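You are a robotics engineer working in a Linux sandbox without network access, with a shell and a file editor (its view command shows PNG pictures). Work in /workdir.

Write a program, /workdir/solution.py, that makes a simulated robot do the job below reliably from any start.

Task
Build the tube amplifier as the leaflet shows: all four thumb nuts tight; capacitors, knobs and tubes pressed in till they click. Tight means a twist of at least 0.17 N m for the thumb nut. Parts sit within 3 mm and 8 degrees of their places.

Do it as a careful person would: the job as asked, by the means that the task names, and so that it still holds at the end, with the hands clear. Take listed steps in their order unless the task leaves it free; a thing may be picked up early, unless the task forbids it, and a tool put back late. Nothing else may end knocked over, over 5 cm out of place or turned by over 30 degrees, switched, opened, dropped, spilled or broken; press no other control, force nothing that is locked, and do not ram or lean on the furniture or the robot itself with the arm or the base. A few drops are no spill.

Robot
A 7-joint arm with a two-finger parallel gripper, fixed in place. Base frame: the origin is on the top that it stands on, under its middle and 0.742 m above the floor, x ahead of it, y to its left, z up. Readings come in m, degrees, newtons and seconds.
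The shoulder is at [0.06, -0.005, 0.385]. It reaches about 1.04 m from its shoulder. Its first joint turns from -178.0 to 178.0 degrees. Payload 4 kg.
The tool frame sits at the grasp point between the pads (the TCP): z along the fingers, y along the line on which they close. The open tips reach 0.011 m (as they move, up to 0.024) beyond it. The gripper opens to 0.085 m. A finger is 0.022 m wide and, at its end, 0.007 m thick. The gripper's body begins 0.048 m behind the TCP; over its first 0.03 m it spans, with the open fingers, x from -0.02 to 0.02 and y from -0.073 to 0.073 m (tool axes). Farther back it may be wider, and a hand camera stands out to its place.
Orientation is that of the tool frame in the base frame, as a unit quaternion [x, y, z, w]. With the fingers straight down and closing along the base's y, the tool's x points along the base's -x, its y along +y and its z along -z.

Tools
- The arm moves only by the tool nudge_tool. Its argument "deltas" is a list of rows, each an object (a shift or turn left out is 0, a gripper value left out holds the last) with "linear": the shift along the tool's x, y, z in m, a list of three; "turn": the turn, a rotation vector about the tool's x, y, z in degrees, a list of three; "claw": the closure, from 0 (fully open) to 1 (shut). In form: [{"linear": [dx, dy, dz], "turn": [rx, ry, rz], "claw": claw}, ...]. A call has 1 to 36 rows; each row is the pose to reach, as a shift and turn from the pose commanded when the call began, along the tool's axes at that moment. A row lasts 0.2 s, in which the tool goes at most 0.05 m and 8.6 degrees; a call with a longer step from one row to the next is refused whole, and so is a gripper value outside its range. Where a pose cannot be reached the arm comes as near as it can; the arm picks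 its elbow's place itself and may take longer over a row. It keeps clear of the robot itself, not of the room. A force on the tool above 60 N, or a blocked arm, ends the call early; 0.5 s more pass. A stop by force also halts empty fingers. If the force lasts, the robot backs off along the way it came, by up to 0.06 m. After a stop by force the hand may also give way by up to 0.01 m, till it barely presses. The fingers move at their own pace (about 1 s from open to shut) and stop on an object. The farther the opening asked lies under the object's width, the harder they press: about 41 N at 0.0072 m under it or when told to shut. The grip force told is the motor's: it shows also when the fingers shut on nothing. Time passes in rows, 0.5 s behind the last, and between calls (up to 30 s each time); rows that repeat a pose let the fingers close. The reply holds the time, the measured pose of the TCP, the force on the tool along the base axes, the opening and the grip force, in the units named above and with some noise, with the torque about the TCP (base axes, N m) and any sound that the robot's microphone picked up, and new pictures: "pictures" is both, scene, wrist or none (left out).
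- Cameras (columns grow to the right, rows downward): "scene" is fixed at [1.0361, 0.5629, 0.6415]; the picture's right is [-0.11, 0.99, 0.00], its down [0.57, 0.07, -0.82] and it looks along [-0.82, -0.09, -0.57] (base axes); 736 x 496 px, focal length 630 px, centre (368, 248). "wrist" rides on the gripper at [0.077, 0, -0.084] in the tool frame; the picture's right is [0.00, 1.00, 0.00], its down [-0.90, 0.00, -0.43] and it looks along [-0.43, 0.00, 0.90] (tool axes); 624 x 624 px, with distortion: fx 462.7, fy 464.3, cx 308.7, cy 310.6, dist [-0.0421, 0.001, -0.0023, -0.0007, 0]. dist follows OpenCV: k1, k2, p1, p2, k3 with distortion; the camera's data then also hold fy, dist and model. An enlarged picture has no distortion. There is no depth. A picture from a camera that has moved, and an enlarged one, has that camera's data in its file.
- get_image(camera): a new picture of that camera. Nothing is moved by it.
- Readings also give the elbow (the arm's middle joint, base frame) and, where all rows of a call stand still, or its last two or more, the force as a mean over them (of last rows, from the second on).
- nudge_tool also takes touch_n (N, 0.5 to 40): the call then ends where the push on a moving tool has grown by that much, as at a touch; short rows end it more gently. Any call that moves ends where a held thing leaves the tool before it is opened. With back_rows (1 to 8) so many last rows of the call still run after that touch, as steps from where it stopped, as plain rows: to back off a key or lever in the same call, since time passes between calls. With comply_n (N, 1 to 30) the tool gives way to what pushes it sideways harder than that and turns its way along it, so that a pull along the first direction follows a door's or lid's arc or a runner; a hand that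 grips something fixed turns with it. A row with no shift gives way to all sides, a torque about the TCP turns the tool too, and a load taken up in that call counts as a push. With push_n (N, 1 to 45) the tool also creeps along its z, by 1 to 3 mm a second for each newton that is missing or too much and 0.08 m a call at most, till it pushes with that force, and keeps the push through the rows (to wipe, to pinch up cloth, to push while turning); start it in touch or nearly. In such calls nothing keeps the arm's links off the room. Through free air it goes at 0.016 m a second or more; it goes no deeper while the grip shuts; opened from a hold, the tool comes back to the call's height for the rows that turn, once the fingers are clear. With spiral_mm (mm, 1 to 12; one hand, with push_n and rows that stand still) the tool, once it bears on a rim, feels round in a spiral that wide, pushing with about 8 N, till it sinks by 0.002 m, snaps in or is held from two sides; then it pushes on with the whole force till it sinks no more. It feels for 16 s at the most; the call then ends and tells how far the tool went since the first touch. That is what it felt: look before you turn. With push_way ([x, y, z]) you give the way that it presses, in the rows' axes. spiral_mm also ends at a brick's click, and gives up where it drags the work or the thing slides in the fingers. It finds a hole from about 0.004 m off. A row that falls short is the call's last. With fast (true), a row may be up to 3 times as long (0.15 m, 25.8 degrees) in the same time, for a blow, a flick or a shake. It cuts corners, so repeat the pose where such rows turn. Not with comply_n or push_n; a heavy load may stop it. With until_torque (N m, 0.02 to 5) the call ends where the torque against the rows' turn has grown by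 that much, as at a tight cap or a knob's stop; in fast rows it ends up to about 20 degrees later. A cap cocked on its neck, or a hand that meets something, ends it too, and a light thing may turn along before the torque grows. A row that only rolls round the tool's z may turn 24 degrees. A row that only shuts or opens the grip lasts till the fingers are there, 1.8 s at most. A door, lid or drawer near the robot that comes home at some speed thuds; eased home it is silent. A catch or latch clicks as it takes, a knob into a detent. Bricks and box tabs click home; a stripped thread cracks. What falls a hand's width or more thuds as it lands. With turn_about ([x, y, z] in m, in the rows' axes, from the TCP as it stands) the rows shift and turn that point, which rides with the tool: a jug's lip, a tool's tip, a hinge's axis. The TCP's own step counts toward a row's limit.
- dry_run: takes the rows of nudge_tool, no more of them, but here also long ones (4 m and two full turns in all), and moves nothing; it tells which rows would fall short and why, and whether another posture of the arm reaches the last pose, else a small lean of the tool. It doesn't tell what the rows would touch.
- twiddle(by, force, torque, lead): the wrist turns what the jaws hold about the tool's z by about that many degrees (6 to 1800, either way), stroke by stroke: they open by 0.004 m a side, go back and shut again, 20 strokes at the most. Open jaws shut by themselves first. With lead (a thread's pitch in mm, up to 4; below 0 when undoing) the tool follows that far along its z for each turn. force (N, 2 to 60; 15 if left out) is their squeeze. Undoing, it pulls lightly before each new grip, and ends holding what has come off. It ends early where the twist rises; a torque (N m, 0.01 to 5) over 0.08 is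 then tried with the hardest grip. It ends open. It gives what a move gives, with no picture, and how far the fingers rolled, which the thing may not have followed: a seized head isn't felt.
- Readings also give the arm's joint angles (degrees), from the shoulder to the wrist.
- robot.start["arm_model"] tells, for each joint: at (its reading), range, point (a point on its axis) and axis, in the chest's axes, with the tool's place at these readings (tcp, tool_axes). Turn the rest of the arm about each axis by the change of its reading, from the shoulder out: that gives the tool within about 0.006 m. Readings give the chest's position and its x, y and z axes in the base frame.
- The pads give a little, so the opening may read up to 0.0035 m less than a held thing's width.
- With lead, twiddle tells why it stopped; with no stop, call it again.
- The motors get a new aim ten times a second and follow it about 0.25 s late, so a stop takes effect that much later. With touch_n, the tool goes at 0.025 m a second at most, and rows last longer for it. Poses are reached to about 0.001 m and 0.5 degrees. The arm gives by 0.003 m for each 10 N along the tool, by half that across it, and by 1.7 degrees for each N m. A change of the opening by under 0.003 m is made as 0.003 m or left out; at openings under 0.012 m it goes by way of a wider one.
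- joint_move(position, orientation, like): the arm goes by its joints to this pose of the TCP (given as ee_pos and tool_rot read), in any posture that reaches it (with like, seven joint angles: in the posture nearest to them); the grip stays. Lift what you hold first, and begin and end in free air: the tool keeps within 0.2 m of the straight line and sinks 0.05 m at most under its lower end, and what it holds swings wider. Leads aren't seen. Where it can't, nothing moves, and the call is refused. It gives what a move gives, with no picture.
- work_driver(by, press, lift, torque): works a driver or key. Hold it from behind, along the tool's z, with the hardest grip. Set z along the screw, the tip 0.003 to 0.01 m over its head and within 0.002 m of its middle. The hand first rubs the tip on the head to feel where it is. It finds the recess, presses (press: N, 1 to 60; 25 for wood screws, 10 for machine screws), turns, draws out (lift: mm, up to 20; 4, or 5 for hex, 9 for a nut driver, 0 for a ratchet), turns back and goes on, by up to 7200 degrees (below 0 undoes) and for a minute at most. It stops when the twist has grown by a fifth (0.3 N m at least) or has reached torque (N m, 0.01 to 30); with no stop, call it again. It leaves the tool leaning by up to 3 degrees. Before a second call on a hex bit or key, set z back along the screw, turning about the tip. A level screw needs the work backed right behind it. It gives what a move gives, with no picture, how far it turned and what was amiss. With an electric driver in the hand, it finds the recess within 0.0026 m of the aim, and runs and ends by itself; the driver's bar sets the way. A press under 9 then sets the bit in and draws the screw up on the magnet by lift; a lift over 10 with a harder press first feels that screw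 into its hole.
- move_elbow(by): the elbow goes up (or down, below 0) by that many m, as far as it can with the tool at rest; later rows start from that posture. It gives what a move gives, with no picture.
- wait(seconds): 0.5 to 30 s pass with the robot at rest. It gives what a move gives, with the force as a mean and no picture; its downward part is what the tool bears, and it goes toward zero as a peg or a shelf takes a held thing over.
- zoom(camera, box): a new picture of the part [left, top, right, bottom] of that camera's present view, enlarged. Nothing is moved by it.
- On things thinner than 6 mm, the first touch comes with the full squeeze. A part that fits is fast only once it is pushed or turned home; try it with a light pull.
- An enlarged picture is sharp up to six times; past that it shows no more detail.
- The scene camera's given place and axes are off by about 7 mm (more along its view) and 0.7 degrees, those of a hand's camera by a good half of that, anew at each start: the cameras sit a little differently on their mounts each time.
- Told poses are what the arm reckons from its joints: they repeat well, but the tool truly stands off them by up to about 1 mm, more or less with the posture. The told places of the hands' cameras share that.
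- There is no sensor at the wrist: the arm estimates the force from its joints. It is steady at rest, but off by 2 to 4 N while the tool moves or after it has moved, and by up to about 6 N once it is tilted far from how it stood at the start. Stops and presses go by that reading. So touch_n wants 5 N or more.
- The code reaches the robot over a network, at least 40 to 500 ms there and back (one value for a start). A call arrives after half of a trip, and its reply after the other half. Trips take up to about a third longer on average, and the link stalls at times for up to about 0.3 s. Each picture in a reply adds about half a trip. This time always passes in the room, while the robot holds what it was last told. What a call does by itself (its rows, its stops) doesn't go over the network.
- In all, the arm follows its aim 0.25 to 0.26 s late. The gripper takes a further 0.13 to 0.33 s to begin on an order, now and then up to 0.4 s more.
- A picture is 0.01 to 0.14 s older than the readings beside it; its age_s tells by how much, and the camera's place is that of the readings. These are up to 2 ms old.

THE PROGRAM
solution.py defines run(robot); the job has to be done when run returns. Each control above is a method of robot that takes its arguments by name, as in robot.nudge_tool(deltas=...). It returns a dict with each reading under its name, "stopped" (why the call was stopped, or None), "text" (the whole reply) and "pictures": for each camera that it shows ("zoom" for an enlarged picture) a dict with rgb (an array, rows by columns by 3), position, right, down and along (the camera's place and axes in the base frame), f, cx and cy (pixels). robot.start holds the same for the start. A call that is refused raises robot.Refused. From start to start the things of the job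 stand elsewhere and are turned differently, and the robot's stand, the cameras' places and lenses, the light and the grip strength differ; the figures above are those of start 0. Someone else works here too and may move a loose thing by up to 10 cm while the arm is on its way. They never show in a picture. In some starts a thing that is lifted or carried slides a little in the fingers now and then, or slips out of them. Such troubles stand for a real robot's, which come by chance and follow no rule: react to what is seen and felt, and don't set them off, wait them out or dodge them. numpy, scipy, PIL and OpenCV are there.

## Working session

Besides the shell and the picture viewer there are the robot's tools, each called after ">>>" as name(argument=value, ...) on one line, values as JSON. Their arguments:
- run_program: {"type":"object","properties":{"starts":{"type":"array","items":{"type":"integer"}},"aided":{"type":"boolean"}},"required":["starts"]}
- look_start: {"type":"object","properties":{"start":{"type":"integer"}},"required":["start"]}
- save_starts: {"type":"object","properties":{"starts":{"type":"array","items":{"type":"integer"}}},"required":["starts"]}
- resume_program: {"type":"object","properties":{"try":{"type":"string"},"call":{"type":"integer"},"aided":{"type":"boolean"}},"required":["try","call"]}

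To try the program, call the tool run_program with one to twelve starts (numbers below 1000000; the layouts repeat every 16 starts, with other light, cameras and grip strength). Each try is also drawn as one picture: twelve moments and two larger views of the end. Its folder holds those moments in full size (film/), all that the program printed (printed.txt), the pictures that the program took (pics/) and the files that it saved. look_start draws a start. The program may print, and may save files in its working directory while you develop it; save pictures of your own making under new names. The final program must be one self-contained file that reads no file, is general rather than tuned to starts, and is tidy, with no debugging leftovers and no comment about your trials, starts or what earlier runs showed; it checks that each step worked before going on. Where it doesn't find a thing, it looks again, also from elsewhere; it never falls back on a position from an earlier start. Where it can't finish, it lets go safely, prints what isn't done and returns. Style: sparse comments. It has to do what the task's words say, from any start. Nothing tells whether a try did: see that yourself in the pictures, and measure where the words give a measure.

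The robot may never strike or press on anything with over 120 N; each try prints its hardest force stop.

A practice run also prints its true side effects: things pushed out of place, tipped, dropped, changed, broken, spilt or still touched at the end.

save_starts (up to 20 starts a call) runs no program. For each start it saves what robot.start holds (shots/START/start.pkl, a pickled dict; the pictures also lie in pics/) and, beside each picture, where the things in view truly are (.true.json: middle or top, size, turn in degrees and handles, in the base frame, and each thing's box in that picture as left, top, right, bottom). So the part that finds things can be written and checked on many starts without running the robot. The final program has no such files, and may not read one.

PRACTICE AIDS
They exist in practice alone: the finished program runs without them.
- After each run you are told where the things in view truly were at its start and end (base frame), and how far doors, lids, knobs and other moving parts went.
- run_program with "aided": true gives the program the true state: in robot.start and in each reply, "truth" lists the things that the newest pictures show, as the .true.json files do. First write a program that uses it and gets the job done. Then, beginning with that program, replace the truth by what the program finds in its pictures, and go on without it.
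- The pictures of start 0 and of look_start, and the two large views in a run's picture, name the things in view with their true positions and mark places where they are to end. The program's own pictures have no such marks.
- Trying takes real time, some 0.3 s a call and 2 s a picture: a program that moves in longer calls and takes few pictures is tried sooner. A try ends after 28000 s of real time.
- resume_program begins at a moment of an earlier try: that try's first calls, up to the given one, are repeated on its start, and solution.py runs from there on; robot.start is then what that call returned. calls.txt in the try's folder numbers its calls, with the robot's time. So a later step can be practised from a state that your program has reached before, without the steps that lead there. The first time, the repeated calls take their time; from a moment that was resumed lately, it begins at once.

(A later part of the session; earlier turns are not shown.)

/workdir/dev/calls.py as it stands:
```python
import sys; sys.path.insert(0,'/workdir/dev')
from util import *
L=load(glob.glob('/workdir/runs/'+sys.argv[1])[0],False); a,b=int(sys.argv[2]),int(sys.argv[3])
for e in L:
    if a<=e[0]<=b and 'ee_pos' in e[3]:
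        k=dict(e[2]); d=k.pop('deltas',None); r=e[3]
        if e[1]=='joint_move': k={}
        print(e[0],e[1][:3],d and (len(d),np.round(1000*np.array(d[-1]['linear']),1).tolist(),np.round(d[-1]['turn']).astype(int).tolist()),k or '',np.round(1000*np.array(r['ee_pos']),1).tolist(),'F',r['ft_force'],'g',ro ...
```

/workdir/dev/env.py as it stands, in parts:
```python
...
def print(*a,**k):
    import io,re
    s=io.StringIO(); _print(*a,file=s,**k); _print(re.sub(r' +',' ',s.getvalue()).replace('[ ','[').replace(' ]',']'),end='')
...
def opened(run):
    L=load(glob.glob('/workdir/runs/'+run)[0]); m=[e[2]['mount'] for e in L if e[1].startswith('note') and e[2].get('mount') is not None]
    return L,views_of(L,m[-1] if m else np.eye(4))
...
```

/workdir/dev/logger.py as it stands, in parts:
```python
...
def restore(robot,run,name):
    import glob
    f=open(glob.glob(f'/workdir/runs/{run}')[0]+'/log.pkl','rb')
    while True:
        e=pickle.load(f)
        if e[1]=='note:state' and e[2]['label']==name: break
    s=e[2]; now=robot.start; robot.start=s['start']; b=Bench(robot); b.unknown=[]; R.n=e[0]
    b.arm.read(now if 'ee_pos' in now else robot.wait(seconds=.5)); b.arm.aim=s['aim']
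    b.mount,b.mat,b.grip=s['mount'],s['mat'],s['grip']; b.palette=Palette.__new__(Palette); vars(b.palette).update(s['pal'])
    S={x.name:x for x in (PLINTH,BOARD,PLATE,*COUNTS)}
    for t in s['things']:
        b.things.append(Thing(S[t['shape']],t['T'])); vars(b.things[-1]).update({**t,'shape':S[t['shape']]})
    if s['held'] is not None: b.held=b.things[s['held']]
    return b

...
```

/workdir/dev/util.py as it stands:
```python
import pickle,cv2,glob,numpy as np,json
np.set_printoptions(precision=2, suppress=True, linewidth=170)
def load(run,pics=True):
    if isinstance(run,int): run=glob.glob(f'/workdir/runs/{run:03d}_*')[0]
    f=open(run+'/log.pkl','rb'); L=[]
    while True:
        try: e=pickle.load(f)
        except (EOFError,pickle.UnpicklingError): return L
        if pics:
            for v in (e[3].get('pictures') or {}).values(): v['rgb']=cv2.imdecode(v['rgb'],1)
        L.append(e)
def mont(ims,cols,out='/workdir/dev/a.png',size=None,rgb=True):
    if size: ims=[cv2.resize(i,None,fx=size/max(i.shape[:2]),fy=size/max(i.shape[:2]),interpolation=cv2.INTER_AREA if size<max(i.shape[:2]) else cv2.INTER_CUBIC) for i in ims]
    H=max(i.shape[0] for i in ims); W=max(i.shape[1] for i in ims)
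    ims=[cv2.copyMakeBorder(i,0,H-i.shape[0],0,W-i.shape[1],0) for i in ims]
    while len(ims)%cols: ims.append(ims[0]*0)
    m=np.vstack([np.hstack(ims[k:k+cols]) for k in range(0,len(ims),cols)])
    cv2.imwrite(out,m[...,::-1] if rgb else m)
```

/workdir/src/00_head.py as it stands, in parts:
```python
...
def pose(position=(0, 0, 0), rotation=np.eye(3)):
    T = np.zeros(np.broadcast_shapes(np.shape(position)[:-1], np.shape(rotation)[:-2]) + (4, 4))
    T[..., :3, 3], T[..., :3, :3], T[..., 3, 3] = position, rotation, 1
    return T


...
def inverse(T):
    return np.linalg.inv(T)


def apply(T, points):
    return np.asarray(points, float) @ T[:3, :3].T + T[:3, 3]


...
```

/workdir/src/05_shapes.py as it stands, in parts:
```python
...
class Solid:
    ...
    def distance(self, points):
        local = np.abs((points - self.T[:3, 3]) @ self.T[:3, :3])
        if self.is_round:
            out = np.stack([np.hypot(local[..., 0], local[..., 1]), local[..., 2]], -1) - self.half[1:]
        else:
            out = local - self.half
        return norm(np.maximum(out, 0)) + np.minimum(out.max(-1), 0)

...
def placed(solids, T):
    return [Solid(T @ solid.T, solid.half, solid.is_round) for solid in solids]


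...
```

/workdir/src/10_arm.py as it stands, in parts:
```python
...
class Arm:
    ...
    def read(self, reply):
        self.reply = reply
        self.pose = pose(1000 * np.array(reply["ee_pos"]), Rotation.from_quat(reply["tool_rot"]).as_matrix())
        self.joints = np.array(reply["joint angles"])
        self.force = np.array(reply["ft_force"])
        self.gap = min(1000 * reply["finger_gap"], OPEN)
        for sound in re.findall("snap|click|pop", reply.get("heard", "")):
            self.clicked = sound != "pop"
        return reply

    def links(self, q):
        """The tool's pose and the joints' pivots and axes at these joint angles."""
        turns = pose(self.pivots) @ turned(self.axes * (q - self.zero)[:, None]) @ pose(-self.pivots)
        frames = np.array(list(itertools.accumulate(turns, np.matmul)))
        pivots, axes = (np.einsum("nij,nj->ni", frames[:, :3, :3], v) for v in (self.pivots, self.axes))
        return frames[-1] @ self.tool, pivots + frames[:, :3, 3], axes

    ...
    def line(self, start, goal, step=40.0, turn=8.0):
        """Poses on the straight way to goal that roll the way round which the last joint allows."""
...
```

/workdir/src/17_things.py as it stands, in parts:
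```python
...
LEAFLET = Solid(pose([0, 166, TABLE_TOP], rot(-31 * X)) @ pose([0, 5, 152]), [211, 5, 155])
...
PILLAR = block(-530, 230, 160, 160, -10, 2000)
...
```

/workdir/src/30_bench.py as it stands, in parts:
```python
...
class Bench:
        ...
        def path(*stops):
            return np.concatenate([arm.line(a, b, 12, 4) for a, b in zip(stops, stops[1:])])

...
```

View /workdir/dev/a.png

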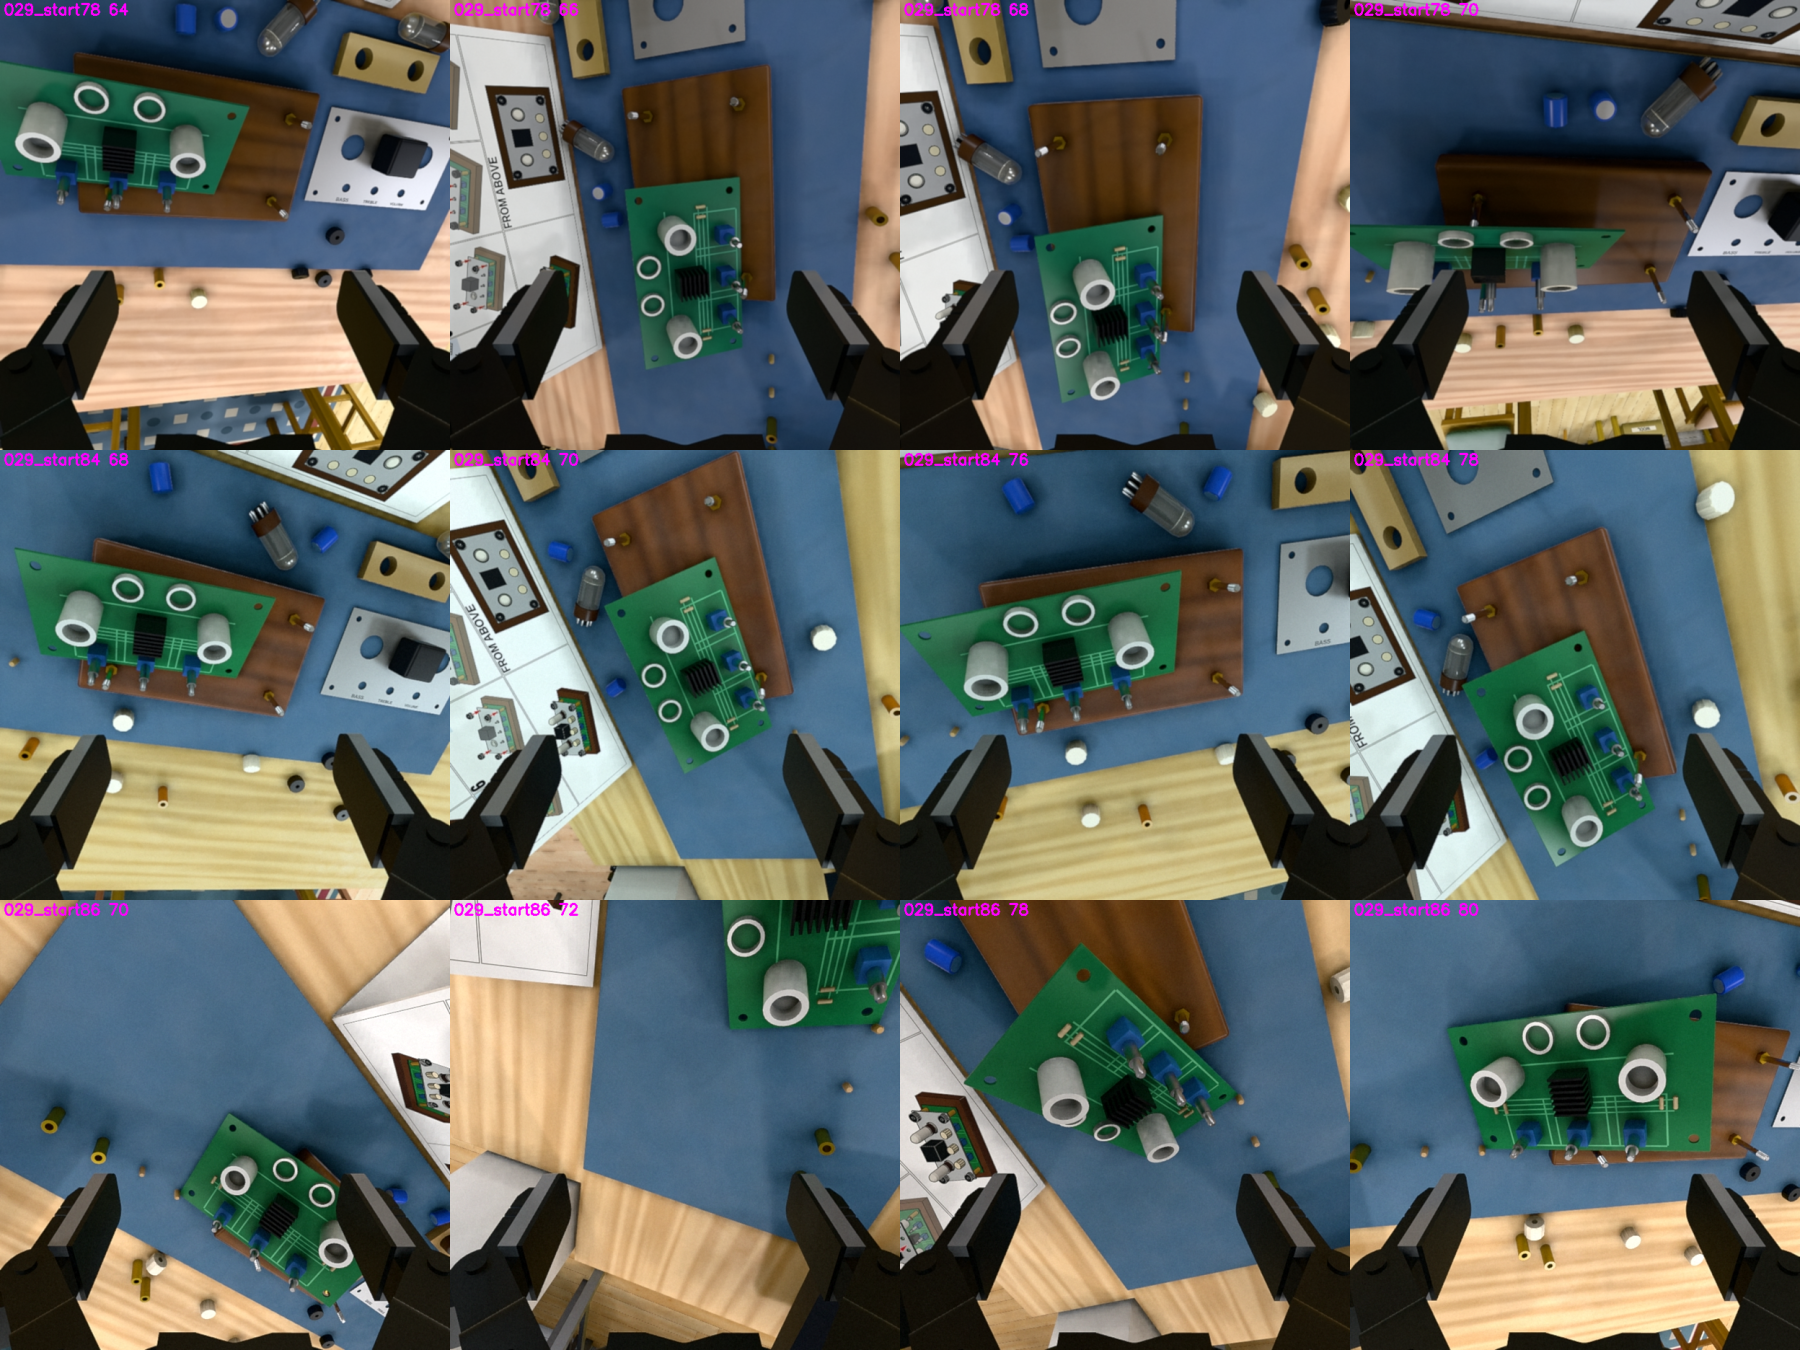

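```bash
cd /workdir; for s in 82 89; do echo; sed -n '/INJECT thumb/,$p' runs/029_start$s/out.txt | grep -v '^ >\|STATE' | cut -c1-170 | head -32; done; python3 dev/calls.py 029_start84 107 110 250; python3 dev/calls.py 029_start84 139 141 250; cat > dev/t.py <<'EOF'
from env import *
ims=[]
for run,ns in (('029_start82',[575,577,579,581]),('029_start89',[527,529,531,533])):
    L,V=opened(run)
    for n in ns:
        n=min(V,key=lambda k:abs(k-n)); im=V[n].rgb.copy(); cv2.putText(im,f'{run} {n}',(5,20),0,.7,(255,0,255),2); ims.append(im)
mont(ims,4,size=450)
L=load('runs/029_start84',False)
for e in L:
    if e[0] in (109,140) and 'ee_pos' in e[3]: print(e[3]['text'][:700])
    if e[1]=='note:state': mat=e[2]['mat']
for e in L:
    if e[0] in (109,140) and 'ee_pos' in e[3]:
        T=pose(1000*np.array(e[3]['ee_pos']),Rotation.from_quat(e[3]['tool_rot']).as_matrix()); print(inverse(mat)@T, apply(inverse(mat),1000*np.array(e[3]['elbow'])))
EOF
python3 dev/t.py
```

```text
INJECT thumb nut [-54.5 19.5 144.4] t0 h-43.6 571
TROUBLE 571 thumb nut: injected
== thumb nut (-88, 46) t 978.0
S? thumb nut 0.36 0.22 [-122.1 -48.3 12.8] t79 h3.2
S? thumb nut 0.36 0.0 False
S? thumb nut 0.36 0.0 False
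S? thumb nut 0.28 0.15 [187.3 116.2 8.4] t15 h-151.6
plinth 0.84 [1. -9.7 61.6] t0 h-0.3 [0.4 0. 0.]
inspect thumb nut 0.64 [175.3 -100.1 5.2] t0 h2.9 up 1.0 ERR[0. -0.1 -1.4]
 take 0 2.2 0.82 [-0.66 0.15]  lag [-0.1 -0.2 -0.1] gap 24.8 44.3 [-1.3 0.3 1.]
 grip 0.94 [0.8 -0. -1.1] [0.1 -0.6 -0.] ERR[-0.3 -0.2 0.4]
 grip 0.89 [0. -0. -0.] [0. 0.1 0.] ERR[0.6 0.4 0.1]
 mark 0.8 [-0.42 0.12] 0.0 0.5
 lag [1.1 -0.4 -0.7]  > [0.3 0.1 6.1] F [-3.1 -0.9 -0.5] T [-0.05, -0.32, 0.05] 24.0 stopped in row 5: touch
 seat 0.75 [-0.1 -0.1 -0.8] 0.4 home ERR[0.2 0.7 0.3]
== thumb nut (88, 46) t 1074.7
inspect thumb nut 0.64 [230.1 -177.6 -3.3] t0 h2.9 up 1.0 ERR[-0.1 -0.2 -1.]
 take 0 2.0 0.87 [-0.39 -0.12]  lag [0.4 -0.4 -0.5] gap 24.0 44.0 [-0.4 0.2 1.5]
 grip 0.93 [0.8 -0. -0.6] [-0.1 -0.4 -0.] ERR[0.1 0.2 0.2]
 grip 0.91 [0. -0. -0.] [0.1 -0. 0.] ERR[0.7 -0. 0.5]
 mark 0.85 [-0.4 0.31] 0.0 0.5
 lag [0.1 -0.8 0.6]  > [0.3 0.1 5.9] F [0.1 1. 0.2] T [-0.19, 0.05, 0.05] 24.0 stopped in row 6: touch
 seat 0.79 [0.1 -0.2 -0.5] 1.5 home ERR[0. -0.3 0.3]
== thumb nut (88, -46) t 1111.7
inspect thumb nut 0.63 [322.3 -154.3 5.5] t0 h2.9 up 1.0 ERR[0.2 -0.6 -1.1]
 take -10 2.9 0.73 [-0.39 -0.07]  lag [-0.6 -0.7 -0.2] gap 24.8 43.6 [-0.5 -0.8 0.8]
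 grip 0.83 [0.3 -0. -0.6] [-0.3 -0.7 -0.1] ERR[0.5 -0.4 -0.1]
 grip 0.84 [0.1 0. -0.1] [-0.1 0.1 -0.] ERR[0.3 -0.4 -0.5]
 lag [-0. 0.2 0.3]  put [-0.04 -0.02 0.33] [200. -240. -3.] t0 h-84.5
inspect thumb nut 0.68 [199.9 -240.1 -3.2] t0 h2.9 up 1.0 ERR[0.5 -0.1 -0.8]
 take 0 1.9 0.86 [-0.01 -0.02]  lag [-0.1 0.3 0.1] gap 24.8 43.4 [-2.3 -0.5 -1.2]
 grip 0.88 [0.4 -0.1 -0.3] [-0.1 -0.5 0.] ERR[0.5 0.1 -0.3]

INJECT thumb nut [-87.6 35.8 115.1] t0 h-39.7 523
TROUBLE 523 thumb nut: injected
== thumb nut (-88, 46) t 1094.6
S? thumb nut 0.46 0.11 [103.2 60.5 36.5] t56 h100.9
S? thumb nut 0.31 0.18 [-385.6 -186.6 11.] t29 h-150.4
S? thumb nut 0.31 0.15 [-383.9 -172.4 12.6] t57 h91.6
plinth 0.92 [1. -9.4 61.6] t0 h0.0 [-0.04 0.65 0.]
inspect thumb nut 0.68 [153.2 -226.8 -2.9] t0 h-33.5 up 1.0 ERR[0. -0.3 -0.5]
 take 0 1.9 0.84 [0.06 -0.1]  lag [0.5 -0.2 0.2] gap 24.4 39.2 [0.6 -2.6 -0.3]
 grip 0.92 [0.5 -0. -0.2] [-0.1 -0.4 -0.] ERR[1.1 0.1 0.1]
 grip 0.89 [-0.1 -0. 0.1] [0.1 -0. 0.] ERR[0.7 0.5 0.4]
 mark 0.76 [-0.08 0.09] 0.0 0.5
 lag [0.1 -0.4 -0.4]  > [-0.2 -0.3 6.2] F [1.1 -2.7 1.3] T [0.39, 0.03, -0.08] 24.4 stopped in row 6: touch
 seat 0.74 [-0.2 -0.6 -0.5] 0.8 home ERR[0.3 1.2 0.4]
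== thumb nut (88, 46) t 1218.5
inspect thumb nut 0.66 [244.4 -119. 5.9] t0 h-33.5 up 1.0 ERR[0.6 -0.1 -0.6]
 take 0 1.9 0.83 [-0.29 -0.25]  lag [0.5 0.4 0.4] gap 23.6 40.0 [0.9 -2.3 -0.9]
 grip 0.93 [0.7 -0. -0.4] [-0.2 -0.5 -0.] ERR[0.5 0.5 0.8]
 grip 0.79 [0.1 -0. -0.1] [0. 0.1 -0.] ERR[0.3 0. 0.3]
 mark 0.81 [-0.1 -0.04] 0.0 0.5
 lag [0.3 -0.3 -0.1]  > [-0.1 0.2 6.1] F [1.7 -3. 0.2] T [0.48, 0.26, -0.17] 23.6 stopped in row 6: touch
 seat 0.74 [-0.2 0.1 -0.6] 1.3 home ERR[1.1 0.2 0.4]
== thumb nut (88, -46) t 1266.8
inspect thumb nut 0.68 [364.3 -152. 6.1] t0 h-33.5 up 1.0 ERR[-0.2 -0.4 -0.4]
 take -20 3.5 0.74 [-0.11 -0.38]  lag [0.4 0.1 -0.6] gap 24.4 39.6 [1.3 -1.9 -0.3]
 grip 0.8 [0.8 -0. -0.4] [-0.1 -0.7 -0.] ERR[0.5 0.2 0.4]
 grip 0.83 [0.2 0. -0.2] [-0.1 0.4 -0.] ERR[0.3 -0.1 0.9]
 lag [-0.4 -0.8 -0.5]  put [0.27 0.59 1.07] [160. -220. -3.] t0 h-77.1
inspect thumb nut 0.68 [160.3 -219.6 -3.1] t0 h-33.5 up 1.0 ERR[1. -0.3 -0.7]
 take 0 1.9 0.81 [-0.17 -0.22]  lag [-0.4 0.7 0.4] gap 24.4 40.1 [0.4 -2.5 -0.4]
 grip 0.93 [0.6 -0. -0.5] [-0. -0.5 -0.] ERR[0.5 0. 1.1]
 grip 0.9 [-0.1 -0. 0.1] [0.1 -0.1 0.] ERR[0.2 0. 0.9]
107 nud (5, [-0.0, 0.0, -45.0], [0, 0, 0])  [381.9, 232.7, 249.0] F [0.0, 2.0, -1.2] g 85.1  
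108 wai None {'seconds': 0.5} [381.8, 232.5, 248.5] F [-0.1, 2.0, -1.2] g 85.1  
109 nud (15, [331.2, -98.5, 50.6], [6, -25, -56])  [286.6, 475.6, 231.5] F [-0.1, 3.4, -2.7] g 85.1 stopped in row 13: the arm was blocked (forearm on something outside); the commanded pose is now the measured one 
110 nud (10, [-86.6, -215.2, 13.7], [-4, 50, 55])  [225.3, 260.8, 296.9] F [0.9, 2.8, -0.1] g 85.1  
139 wai None {'seconds': 0.5} [475.6, 286.9, 341.8] F [1.4, -0.9, 2.8] g 85.1  
140 nud (24, [-257.7, -178.9, 225.7], [-46, -24, -140])  [306.7, 536.8, 328.7] F [0.5, 2.5, -0.9] g 85.1 stopped in row 19: the arm was blocked; the commanded pose is now the measured one 
141 nud (8, [-196.1, -201.8, 66.7], [15, 39, 28])  [224.0, 261.7, 295.0] F [0.4, 1.2, 0.1] g 85.1  
time: 212.3
ee_pos: [0.2866, 0.4756, 0.2315]
tool_rot: [0.29, 0.919, -0.156, 0.215]
ft_force: [-0.1, 3.4, -2.7]
ft_torque: [-0.69, -0.02, -0.03]
finger_gap: 0.0851
finger_force: 0.1
joint angles: [84.1, 53.3, 14.4, 63.8, 12.8, 83.2, 67.9]
elbow: [0.1, 0.3359, 0.635]
joints allow a turn about the tool's z of: [280.0, -120.0]
the forearm leant on something, up to 45 N
chest position: [0.0001, -0.0001, 0.385]
chest axes: [[1.0, 0.0, 0.0], [0.0, 1.0, 0.0], [0.0, 0.0, 1.0]]
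stops so far: 1
stopped in row 13: the arm was blocked (forearm on something outside); the commanded pose is now the measured one
time: 270.9
ee_pos: [0.3067, 0.5368, 0.3287]
tool_rot: [0.524, 0.819, -0.003, 0.235]
ft_force: [0.5, 2.5, -0.9]
ft_torque: [-0.43, -0.04, -0.1]
finger_gap: 0.0851
finger_force: 0.1
joint angles: [87.2, 50.0, 23.7, 51.7, 8.4, 87.7, 43.6]
elbow: [0.0811, 0.3232, 0.653]
joints allow a turn about the tool's z of: [250.0, -150.0]
the forearm leant on something, up to 37 N
chest position: [0.0001, -0.0002, 0.385]
chest axes: [[1.0, 0.0001, -0.0001], [-0.0001, 1.0, 0.0002], [0.0001, -0.0002, 1.0]]
stops so far: 2
stopped in row 19: the arm was blocked; the commanded pose is now the measured one
[[-0.82 0.41 0.39 -248.32]
 [0.29 0.9 -0.33 218.71]
 [-0.49 -0.16 -0.86 229.82]
 [0. 0. 0. 1.]] [-399.79 41.54 633.32]
[[-0.52 0.74 0.43 -242.11]
 [0.76 0.63 -0.16 282.83]
 [-0.39 0.24 -0.89 327.02]
 [0. 0. 0. 1.]] [-415.45 25. 651.32]
```

View /workdir/dev/a.png

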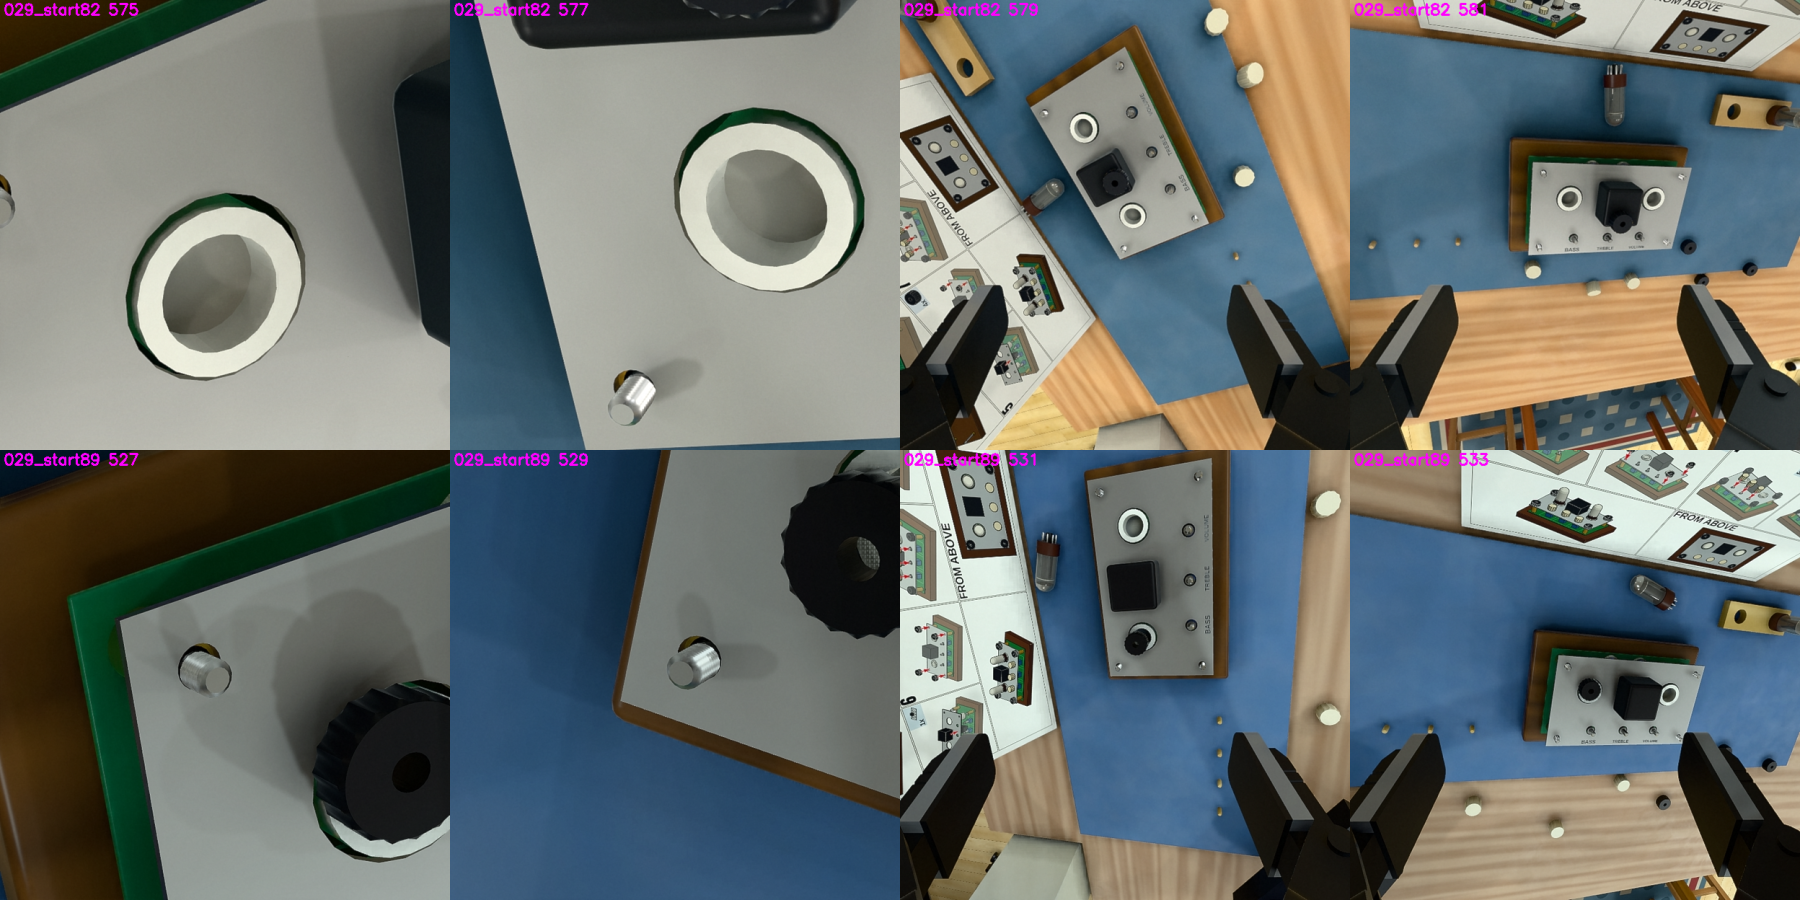

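```bash
cd /workdir; ls runs/029_start84/film; python3 - <<'EOF'
import cv2,glob,sys
sys.path.insert(0,'dev')
from util import *
f=sorted(glob.glob('runs/029_start84/film/*'))
ims=[cv2.imread(x) for x in f[-4:]]+[cv2.imread(f'shots/{k}/pics/000_scene.png') for k in (4,0,1,2,3)]
mont(ims,3,size=600,rgb=False)
EOF
```

```text
00_0s.png
01_21s.png
02_32s.png
03_48s.png
04_95s.png
05_117s.png
06_132s.png
07_159s.png
08_200s.png
09_245s.png
10_274s.png
11_316s.png
```

View /workdir/dev/a.png

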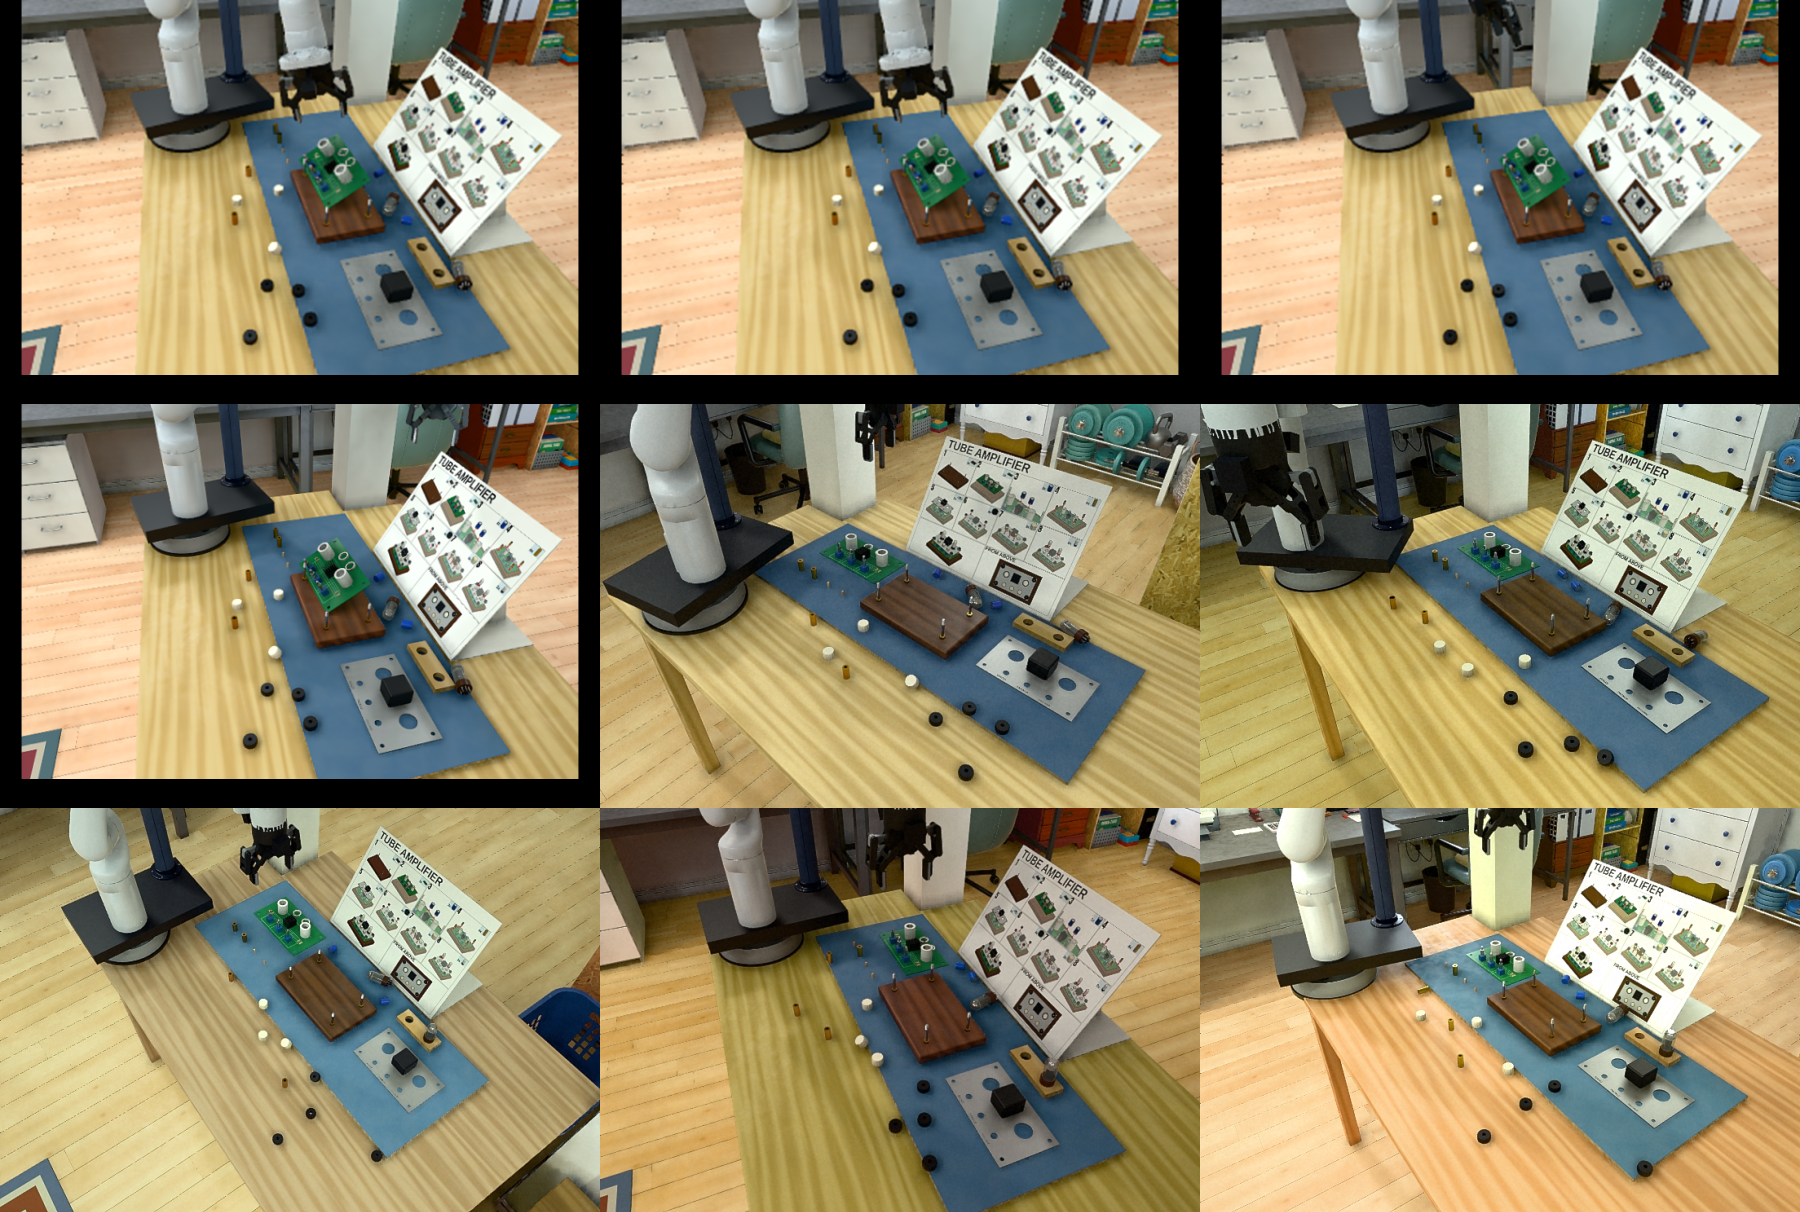

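```bash
cd /workdir; export OMP_NUM_THREADS=1; cat > dev/t.py <<'EOF'
from env import *
import types
for run in sorted(glob.glob('runs/02[679]_*')):
    L=load(run,False); a=Arm(types.SimpleNamespace(start=L[0][3]))
    st=[e[2] for e in L if e[1]=='note:state']
    if not st: continue
    mat=st[0]['mat']; P,Lf=placed([PILLAR,LEAFLET],mat); D=[]
    for e in L:
        if 'joint angles' in e[3]:
            p=a.links(np.array(e[3]['joint angles']))[1]; f=np.linspace(p[3],p[5],11); d=P.distance(f); D.append((round(d.min()),int(d.argmin()),e[0],round(Lf.distance(f).min())))
    print(run,sorted(D)[:4],min(d[3] for d in D), [e[0] for e in L if 'leant' in e[3].get('text','')])
EOF
python3 dev/t.py
```

```text
runs/026_start75 [(158, 10, 85, 337), (158, 10, 86, 312), (168, 10, 88, 304), (172, 10, 89, 300)] 118 []
runs/026_start77 [(184, 10, 290, 463), (188, 10, 56, 369), (196, 10, 15, 399), (206, 10, 261, 452)] 172 []
runs/026_start81 [(174, 1, 751, 80), (186, 0, 732, 270), (188, 10, 52, 382), (189, 10, 13, 340)] 80 []
runs/026_start85 [(130, 10, 145, 220), (130, 10, 146, 189), (147, 0, 692, 192), (147, 10, 148, 175)] 80 []
runs/027_start74 [(115, 10, 0, 490), (115, 10, 1, 490), (133, 10, 152, 252), (133, 10, 153, 226)] 153 [2]
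runs/027_start76 [(146, 10, 285, 432), (189, 10, 13, 395), (193, 10, 46, 407), (196, 1, 78, 225)] 116 []
runs/027_start79 [(137, 10, 159, 371), (185, 10, 257, 468), (198, 10, 15, 411), (200, 10, 48, 396)] 118 []
runs/027_start80 [(162, 10, 279, 453), (180, 10, 280, 386), (191, 10, 48, 348), (199, 10, 15, 370)] 144 []
runs/027_start83 [(145, 10, 84, 301), (146, 10, 87, 291), (147, 10, 86, 295), (147, 10, 88, 287)] 143 []
runs/027_start84 [(176, 10, 89, 363), (190, 10, 15, 392), (190, 10, 53, 378), (193, 10, 51, 352)] 326 []
runs/027_start89 [(160, 10, 150, 366), (181, 10, 83, 351), (206, 10, 22, 349), (213, 10, 24, 397)] 297 []
runs/027_start93 [(135, 10, 43, 451), (159, 10, 0, 457), (168, 0, 645, 93), (174, 0, 647, 90)] 89 []
runs/029_start78 [(193, 10, 15, 395), (204, 10, 48, 393), (209, 10, 54, 275), (209, 10, 55, 272)] 272 []
runs/029_start82 [(119, 8, 95, 267), (119, 10, 846, 465), (119, 10, 847, 464), (126, 0, 490, 228)] 150 []
runs/029_start84 [(52, 4, 140, 384), (63, 4, 109, 289), (84, 3, 164, 339), (191, 10, 15, 393)] 273 [109, 140, 141]
runs/029_start86 [(131, 0, 184, 277), (132, 0, 185, 276), (133, 1, 183, 278), (137, 3, 182, 283)] 248 []
runs/029_start88 [(105, 10, 792, 482), (110, 10, 817, 383), (114, 6, 140, 276), (116, 10, 794, 551)] 155 []
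runs/029_start89 [(178, 10, 147, 304), (178, 10, 148, 304), (179, 10, 146, 309), (179, 10, 149, 312)] 149 []
```

```bash
cd /workdir; export OMP_NUM_THREADS=1; cat > dev/t.py <<'EOF'
from env import *
import types
for run in sorted(glob.glob('runs/0[12]*')):
    try: L=load(run,False)
    except Exception: continue
    for e in L:
        t=e[3].get('text','')
        if 'leant' in t or 'blocked' in t: print(run,e[0],e[1],[l for l in t.split('\n') if 'leant' in l or 'blocked' in l or 'joint an' in l])
L=load('runs/027_start74',False)
for e in L[:5]: print(e[0],e[1],str(e[2])[:200],e[3].get('text','')[:500])
mat=[e[2] for e in L if e[1]=='note:state'][0]['mat']
a=Arm(types.SimpleNamespace(start=L[0][3]))
for e in L[:3]:
    T,p,_=a.links(np.array(e[3]['joint angles'])); print(apply(inverse(mat),p[[1,3,5]]).round(), apply(inverse(mat),T[:3,3]))
EOF
python3 dev/t.py; head -5 runs/027_start74/out.txt
```

```text
runs/025_start75 17 nudge_tool ['joint angles: [87.1, 26.0, -15.7, 126.9, 15.4, 17.0, 58.8]', "stopped in row 4: the arm was blocked (arm near the robot's body); the commanded pose is now the measured one"]
runs/025_start75 32 nudge_tool ['joint angles: [84.7, 20.5, 2.2, 106.6, -5.7, 33.6, 11.5]', 'the forearm leant on something, up to 11 N']
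runs/026_start75 259 nudge_tool ['joint angles: [88.2, 23.5, 4.7, 131.8, -9.8, 33.4, 14.7]', "stopped in row 9: the arm was blocked (arm near the robot's body); the commanded pose is now the measured one"]
runs/027_start74 1 nudge_tool ['joint angles: [91.8, 25.5, -33.2, 92.1, 14.8, 66.9, 51.5]', "stopped in row 1: the arm was blocked (arm near the robot's body); the commanded pose is now the measured one"]
runs/027_start74 2 nudge_tool ['joint angles: [85.2, 22.2, -35.7, 93.7, 16.1, 69.3, 39.8]', 'the forearm leant on something, up to 4 N', "stopped in row 4: the arm was blocked (arm near the robot's body); the commanded pose is now the measured one"]
runs/029_start84 109 nudge_tool ['joint angles: [84.1, 53.3, 14.4, 63.8, 12.8, 83.2, 67.9]', 'the forearm leant on something, up to 45 N', 'stopped in row 13: the arm was blocked (forearm on something outside); the commanded pose is now the measured one']
runs/029_start84 140 nudge_tool ['joint angles: [87.2, 50.0, 23.7, 51.7, 8.4, 87.7, 43.6]', 'the forearm leant on something, up to 37 N', 'stopped in row 19: the arm was blocked; the commanded pose is now the measured one']
runs/029_start84 141 nudge_tool ['joint angles: [57.7, -0.1, 14.4, 134.4, -25.7, 34.6, 66.4]', 'the forearm leant on something, up to 12 N']
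0 start {} time: 0.0
ee_pos: [-0.1238, 0.4006, 0.3343]
tool_rot: [0.002, 1.0, -0.001, 0.001]
ft_force: [0.0, 0.0, 0.0]
ft_torque: [0.0, 0.0, 0.0]
finger_gap: 0.0852
finger_force: 0.0
joint angles: [91.8, 25.5, -33.2, 92.1, 14.8, 66.9, 51.5]
elbow: [0.061, 0.178, 0.7661]
chest position: [-0.0, -0.0002, 0.3847]
chest axes: [[1.0, 0.0, 0.0], [0.0, 1.0, 0.0], [0.0, 0.0, 1.0]]
1 nudge_tool {'deltas': [{'linear': [-0.03075148037524906, -0.003843892897447745, -0.01173888605142031], 'turn': [-0.9340515713468331, -0.6657522511097234, 7.634935995166775], 'claw': 0.0}, {'linear': [-0.06150296 time: 0.8
ee_pos: [-0.1238, 0.4006, 0.3343]
tool_rot: [0.002, 1.0, -0.001, 0.001]
ft_force: [0.0, 0.0, 0.0]
ft_torque: [0.0, 0.0, -0.01]
finger_gap: 0.0852
finger_force: 0.1
joint angles: [91.8, 25.5, -33.2, 92.1, 14.8, 66.9, 51.5]
elbow: [0.061, 0.178, 0.7661]
joints allow a turn about the tool's z of: [0.0, -170.0]
chest position: [-0.0, -0.0002, 0.3847]
chest axes: [[1.0, 0.0, 0.0], [0.0, 1.0, 0.0], [0.0, 0.0, 1.0]]
stops so far: 1
stopped in row 1: the arm was blocked (arm near the robot's b
2 nudge_tool {'deltas': [{'linear': [-0.02358014491937041, -0.0016626803824467515, -0.008886823431067455], 'turn': [-0.28684372238366457, -1.1181967099969952, 7.717937552675534], 'claw': 0.0}, {'linear': [-0.04716 time: 2.2
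ee_pos: [-0.0773, 0.397, 0.3525]
tool_rot: [0.133, 0.991, 0.008, 0.02]
ft_force: [0.1, -1.0, 1.2]
ft_torque: [0.23, 0.0, 0.23]
finger_gap: 0.0852
finger_force: 0.1
joint angles: [85.2, 22.2, -35.7, 93.7, 16.1, 69.3, 39.8]
elbow: [0.0791, 0.155, 0.7759]
joints allow a turn about the tool's z of: [0.0, -180.0]
the forearm leant on something, up to 4 N
chest position: [-0.0, -0.0002, 0.3847]
chest axes: [[1.0, 0.0, 0.0], [0.0, 1.0, 0.0], [0.0, 0.0, 1.0]]
stops so far: 2
stopped in row 4: 
3 nudge_tool {'deltas': [{'linear': [-0.03373443351847161, 0.010991506323538375, -0.01149080075486262], 'turn': [-0.6192182389287779, -0.1060588907871938, 6.733628083522595], 'claw': 0.0}, {'linear': [-0.067468867 time: 6.4
ee_pos: [0.4103, 0.4202, 0.5347]
tool_rot: [0.812, 0.577, 0.087, -0.025]
ft_force: [-0.1, -0.4, 1.1]
ft_torque: [0.05, -0.14, 0.04]
finger_gap: 0.0852
finger_force: 0.1
joint angles: [45.8, 26.7, -8.5, 49.3, 4.1, 93.8, 18.4]
elbow: [0.1948, 0.1309, 0.7609]
joints allow a turn about the tool's z of: [210.0, -170.0]
chest position: [-0.0, -0.0002, 0.3847]
chest axes: [[1.0, 0.0, 0.0], [0.0, 1.0, 0.0], [0.0, 0.0, 1.0]]
stops so far: 2
4 zoom {'camera': 'wrist', 'box': [0, 0, 624, 624]} 0.96 times; it has an f, cx and cy of its own
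[[-416. -370. 385.]
 [-326. -216. 766.]
 [-366. 71. 644.]] [-366.34 70.91 334.58]
[[-416. -370. 385.]
 [-326. -216. 766.]
 [-366. 71. 644.]] [-366.34 70.91 334.58]
[[-416. -370. 385.]
 [-323. -246. 776.]
 [-340. 47. 662.]] [-328.45 43.22 352.96]
look the arm stopped on its way (stopped in row 1: the arm was blocked (arm near the robot's body); the commanded pose is now the measured one)
look the arm stopped on its way (stopped in row 4: the arm was blocked (arm near the robot's body); the commanded pose is now the measured one)
S plinth 0.88 [0.1 -10.1 -0.] t0 h-0.2
S circuit board 0.94 [-259.6 59.8 0.] t0 h0.1
S cover plate 0.82 [270.1 5.3 0.] t0 h0.0
```

```bash
cd /workdir; export OMP_NUM_THREADS=1; cat > dev/t.py <<'EOF'
from env import *
import types
im=np.full((900,1800,3),255,np.uint8)
def px(e): return (int(100+2*e[0]),int(850-2*e[1]-100))
def pq(q): return (int(1000+7*q[0]),int(750-7*q[1]))
B=[]
for run in sorted(glob.glob('runs/0[12]*')):
    try: L=load(run,False)
    except Exception: continue
    for e in L:
        t=e[3].get('text','')
        if 'elbow' in e[3]:
            E=1000*np.array(e[3]['elbow']); q=e[3]['joint angles']; bad='near the robot' in t or 'leant' in t
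            cv2.circle(im,px(E),2,(0,0,0),-1); cv2.circle(im,pq(q),2,(0,0,0),-1)
            if bad: B.append((E,q))
for E,q in B: cv2.circle(im,px(E),5,(255,0,0),-1); cv2.circle(im,pq(q),5,(255,0,0),-1)
for n in range(16):
    s=pickle.load(open(f'shots/{n}/start.pkl','rb')); print(n,s['joint angles'],s['elbow'],s['ee_pos']); cv2.circle(im,px(1000*np.array(s['elbow'])),4,(0,160,0),-1); cv2.circle(im,pq(s['joint angles']),4,(0,160,0),-1)
for x in range(0,401,100): cv2.line(im,px((x,-50)),px((x,370)),(150,150,255),1); cv2.line(im,px((-50,x)),px((400,x)),(150,150,255),1)
for x in range(0,101,20): cv2.line(im,pq((x,-20)),pq((x,100)),(150,150,255),1); cv2.line(im,pq((0,x)),pq((100,x)),(150,150,255),1)
mont([im],1)
EOF
python3 dev/t.py
```

```text
0 [4.5, 30.0, -34.7, 84.5, 17.5, 71.0, 138.7] [0.267, 0.0099, 0.7511] [0.4862, 0.211, 0.3409]
1 [42.1, 16.9, -6.0, 104.7, 2.1, 58.5, 131.1] [0.1539, 0.078, 0.7881] [0.3249, 0.2845, 0.3142]
2 [28.1, 21.5, -14.2, 103.5, 6.2, 55.8, 135.1] [0.1979, 0.067, 0.777] [0.377, 0.2554, 0.2909]
3 [74.3, 22.8, -6.3, 93.0, 2.7, 64.4, 98.6] [0.109, 0.155, 0.7729] [0.1449, 0.4364, 0.3283]
4 [50.9, 22.6, -8.9, 102.2, 4.2, 55.5, 118.6] [0.166, 0.1219, 0.7739] [0.2843, 0.3525, 0.2863]
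5 [-7.1, 34.8, -46.6, 82.3, 25.5, 73.8, 138.6] [0.294, -0.037, 0.7329] [0.5162, 0.1686, 0.3381]
6 [37.0, 32.0, -10.9, 85.5, 6.5, 63.0, 130.9] [0.2411, 0.1289, 0.742] [0.4194, 0.3461, 0.2913]
7 [69.6, 23.8, -7.7, 95.9, 3.6, 60.5, 101.5] [0.1239, 0.1563, 0.7701] [0.1725, 0.4261, 0.3064]
8 [4.2, 34.4, -34.8, 80.9, 19.9, 70.9, 139.1] [0.294, 0.0109, 0.7341] [0.5154, 0.2104, 0.3236]
9 [75.2, 25.2, -5.4, 90.6, 2.5, 64.3, 98.8] [0.1109, 0.171, 0.766] [0.1472, 0.4524, 0.3203]
10 [80.2, 18.5, -13.0, 93.6, 4.5, 67.7, 81.1] [0.0878, 0.1292, 0.7838] [0.0606, 0.4243, 0.3593]
11 [52.1, 20.6, -8.1, 107.6, 3.6, 52.0, 118.1] [0.1551, 0.1131, 0.7791] [0.2653, 0.3347, 0.2763]
12 [44.4, 36.8, -0.8, 79.5, 0.6, 63.6, 134.7] [0.244, 0.1731, 0.722] [0.4371, 0.3777, 0.2725]
13 [0.4, 37.4, -34.3, 90.5, 23.4, 59.4, 138.8] [0.3131, -0.0051, 0.721] [0.5127, 0.1793, 0.2541]
14 [45.6, 29.0, -8.2, 92.5, 4.6, 58.7, 124.8] [0.2062, 0.1408, 0.7529] [0.3545, 0.3665, 0.2811]
15 [-26.7, 45.8, -58.5, 84.1, 39.9, 72.5, 143.9] [0.3219, -0.141, 0.6818] [0.5629, 0.04, 0.2824]
```

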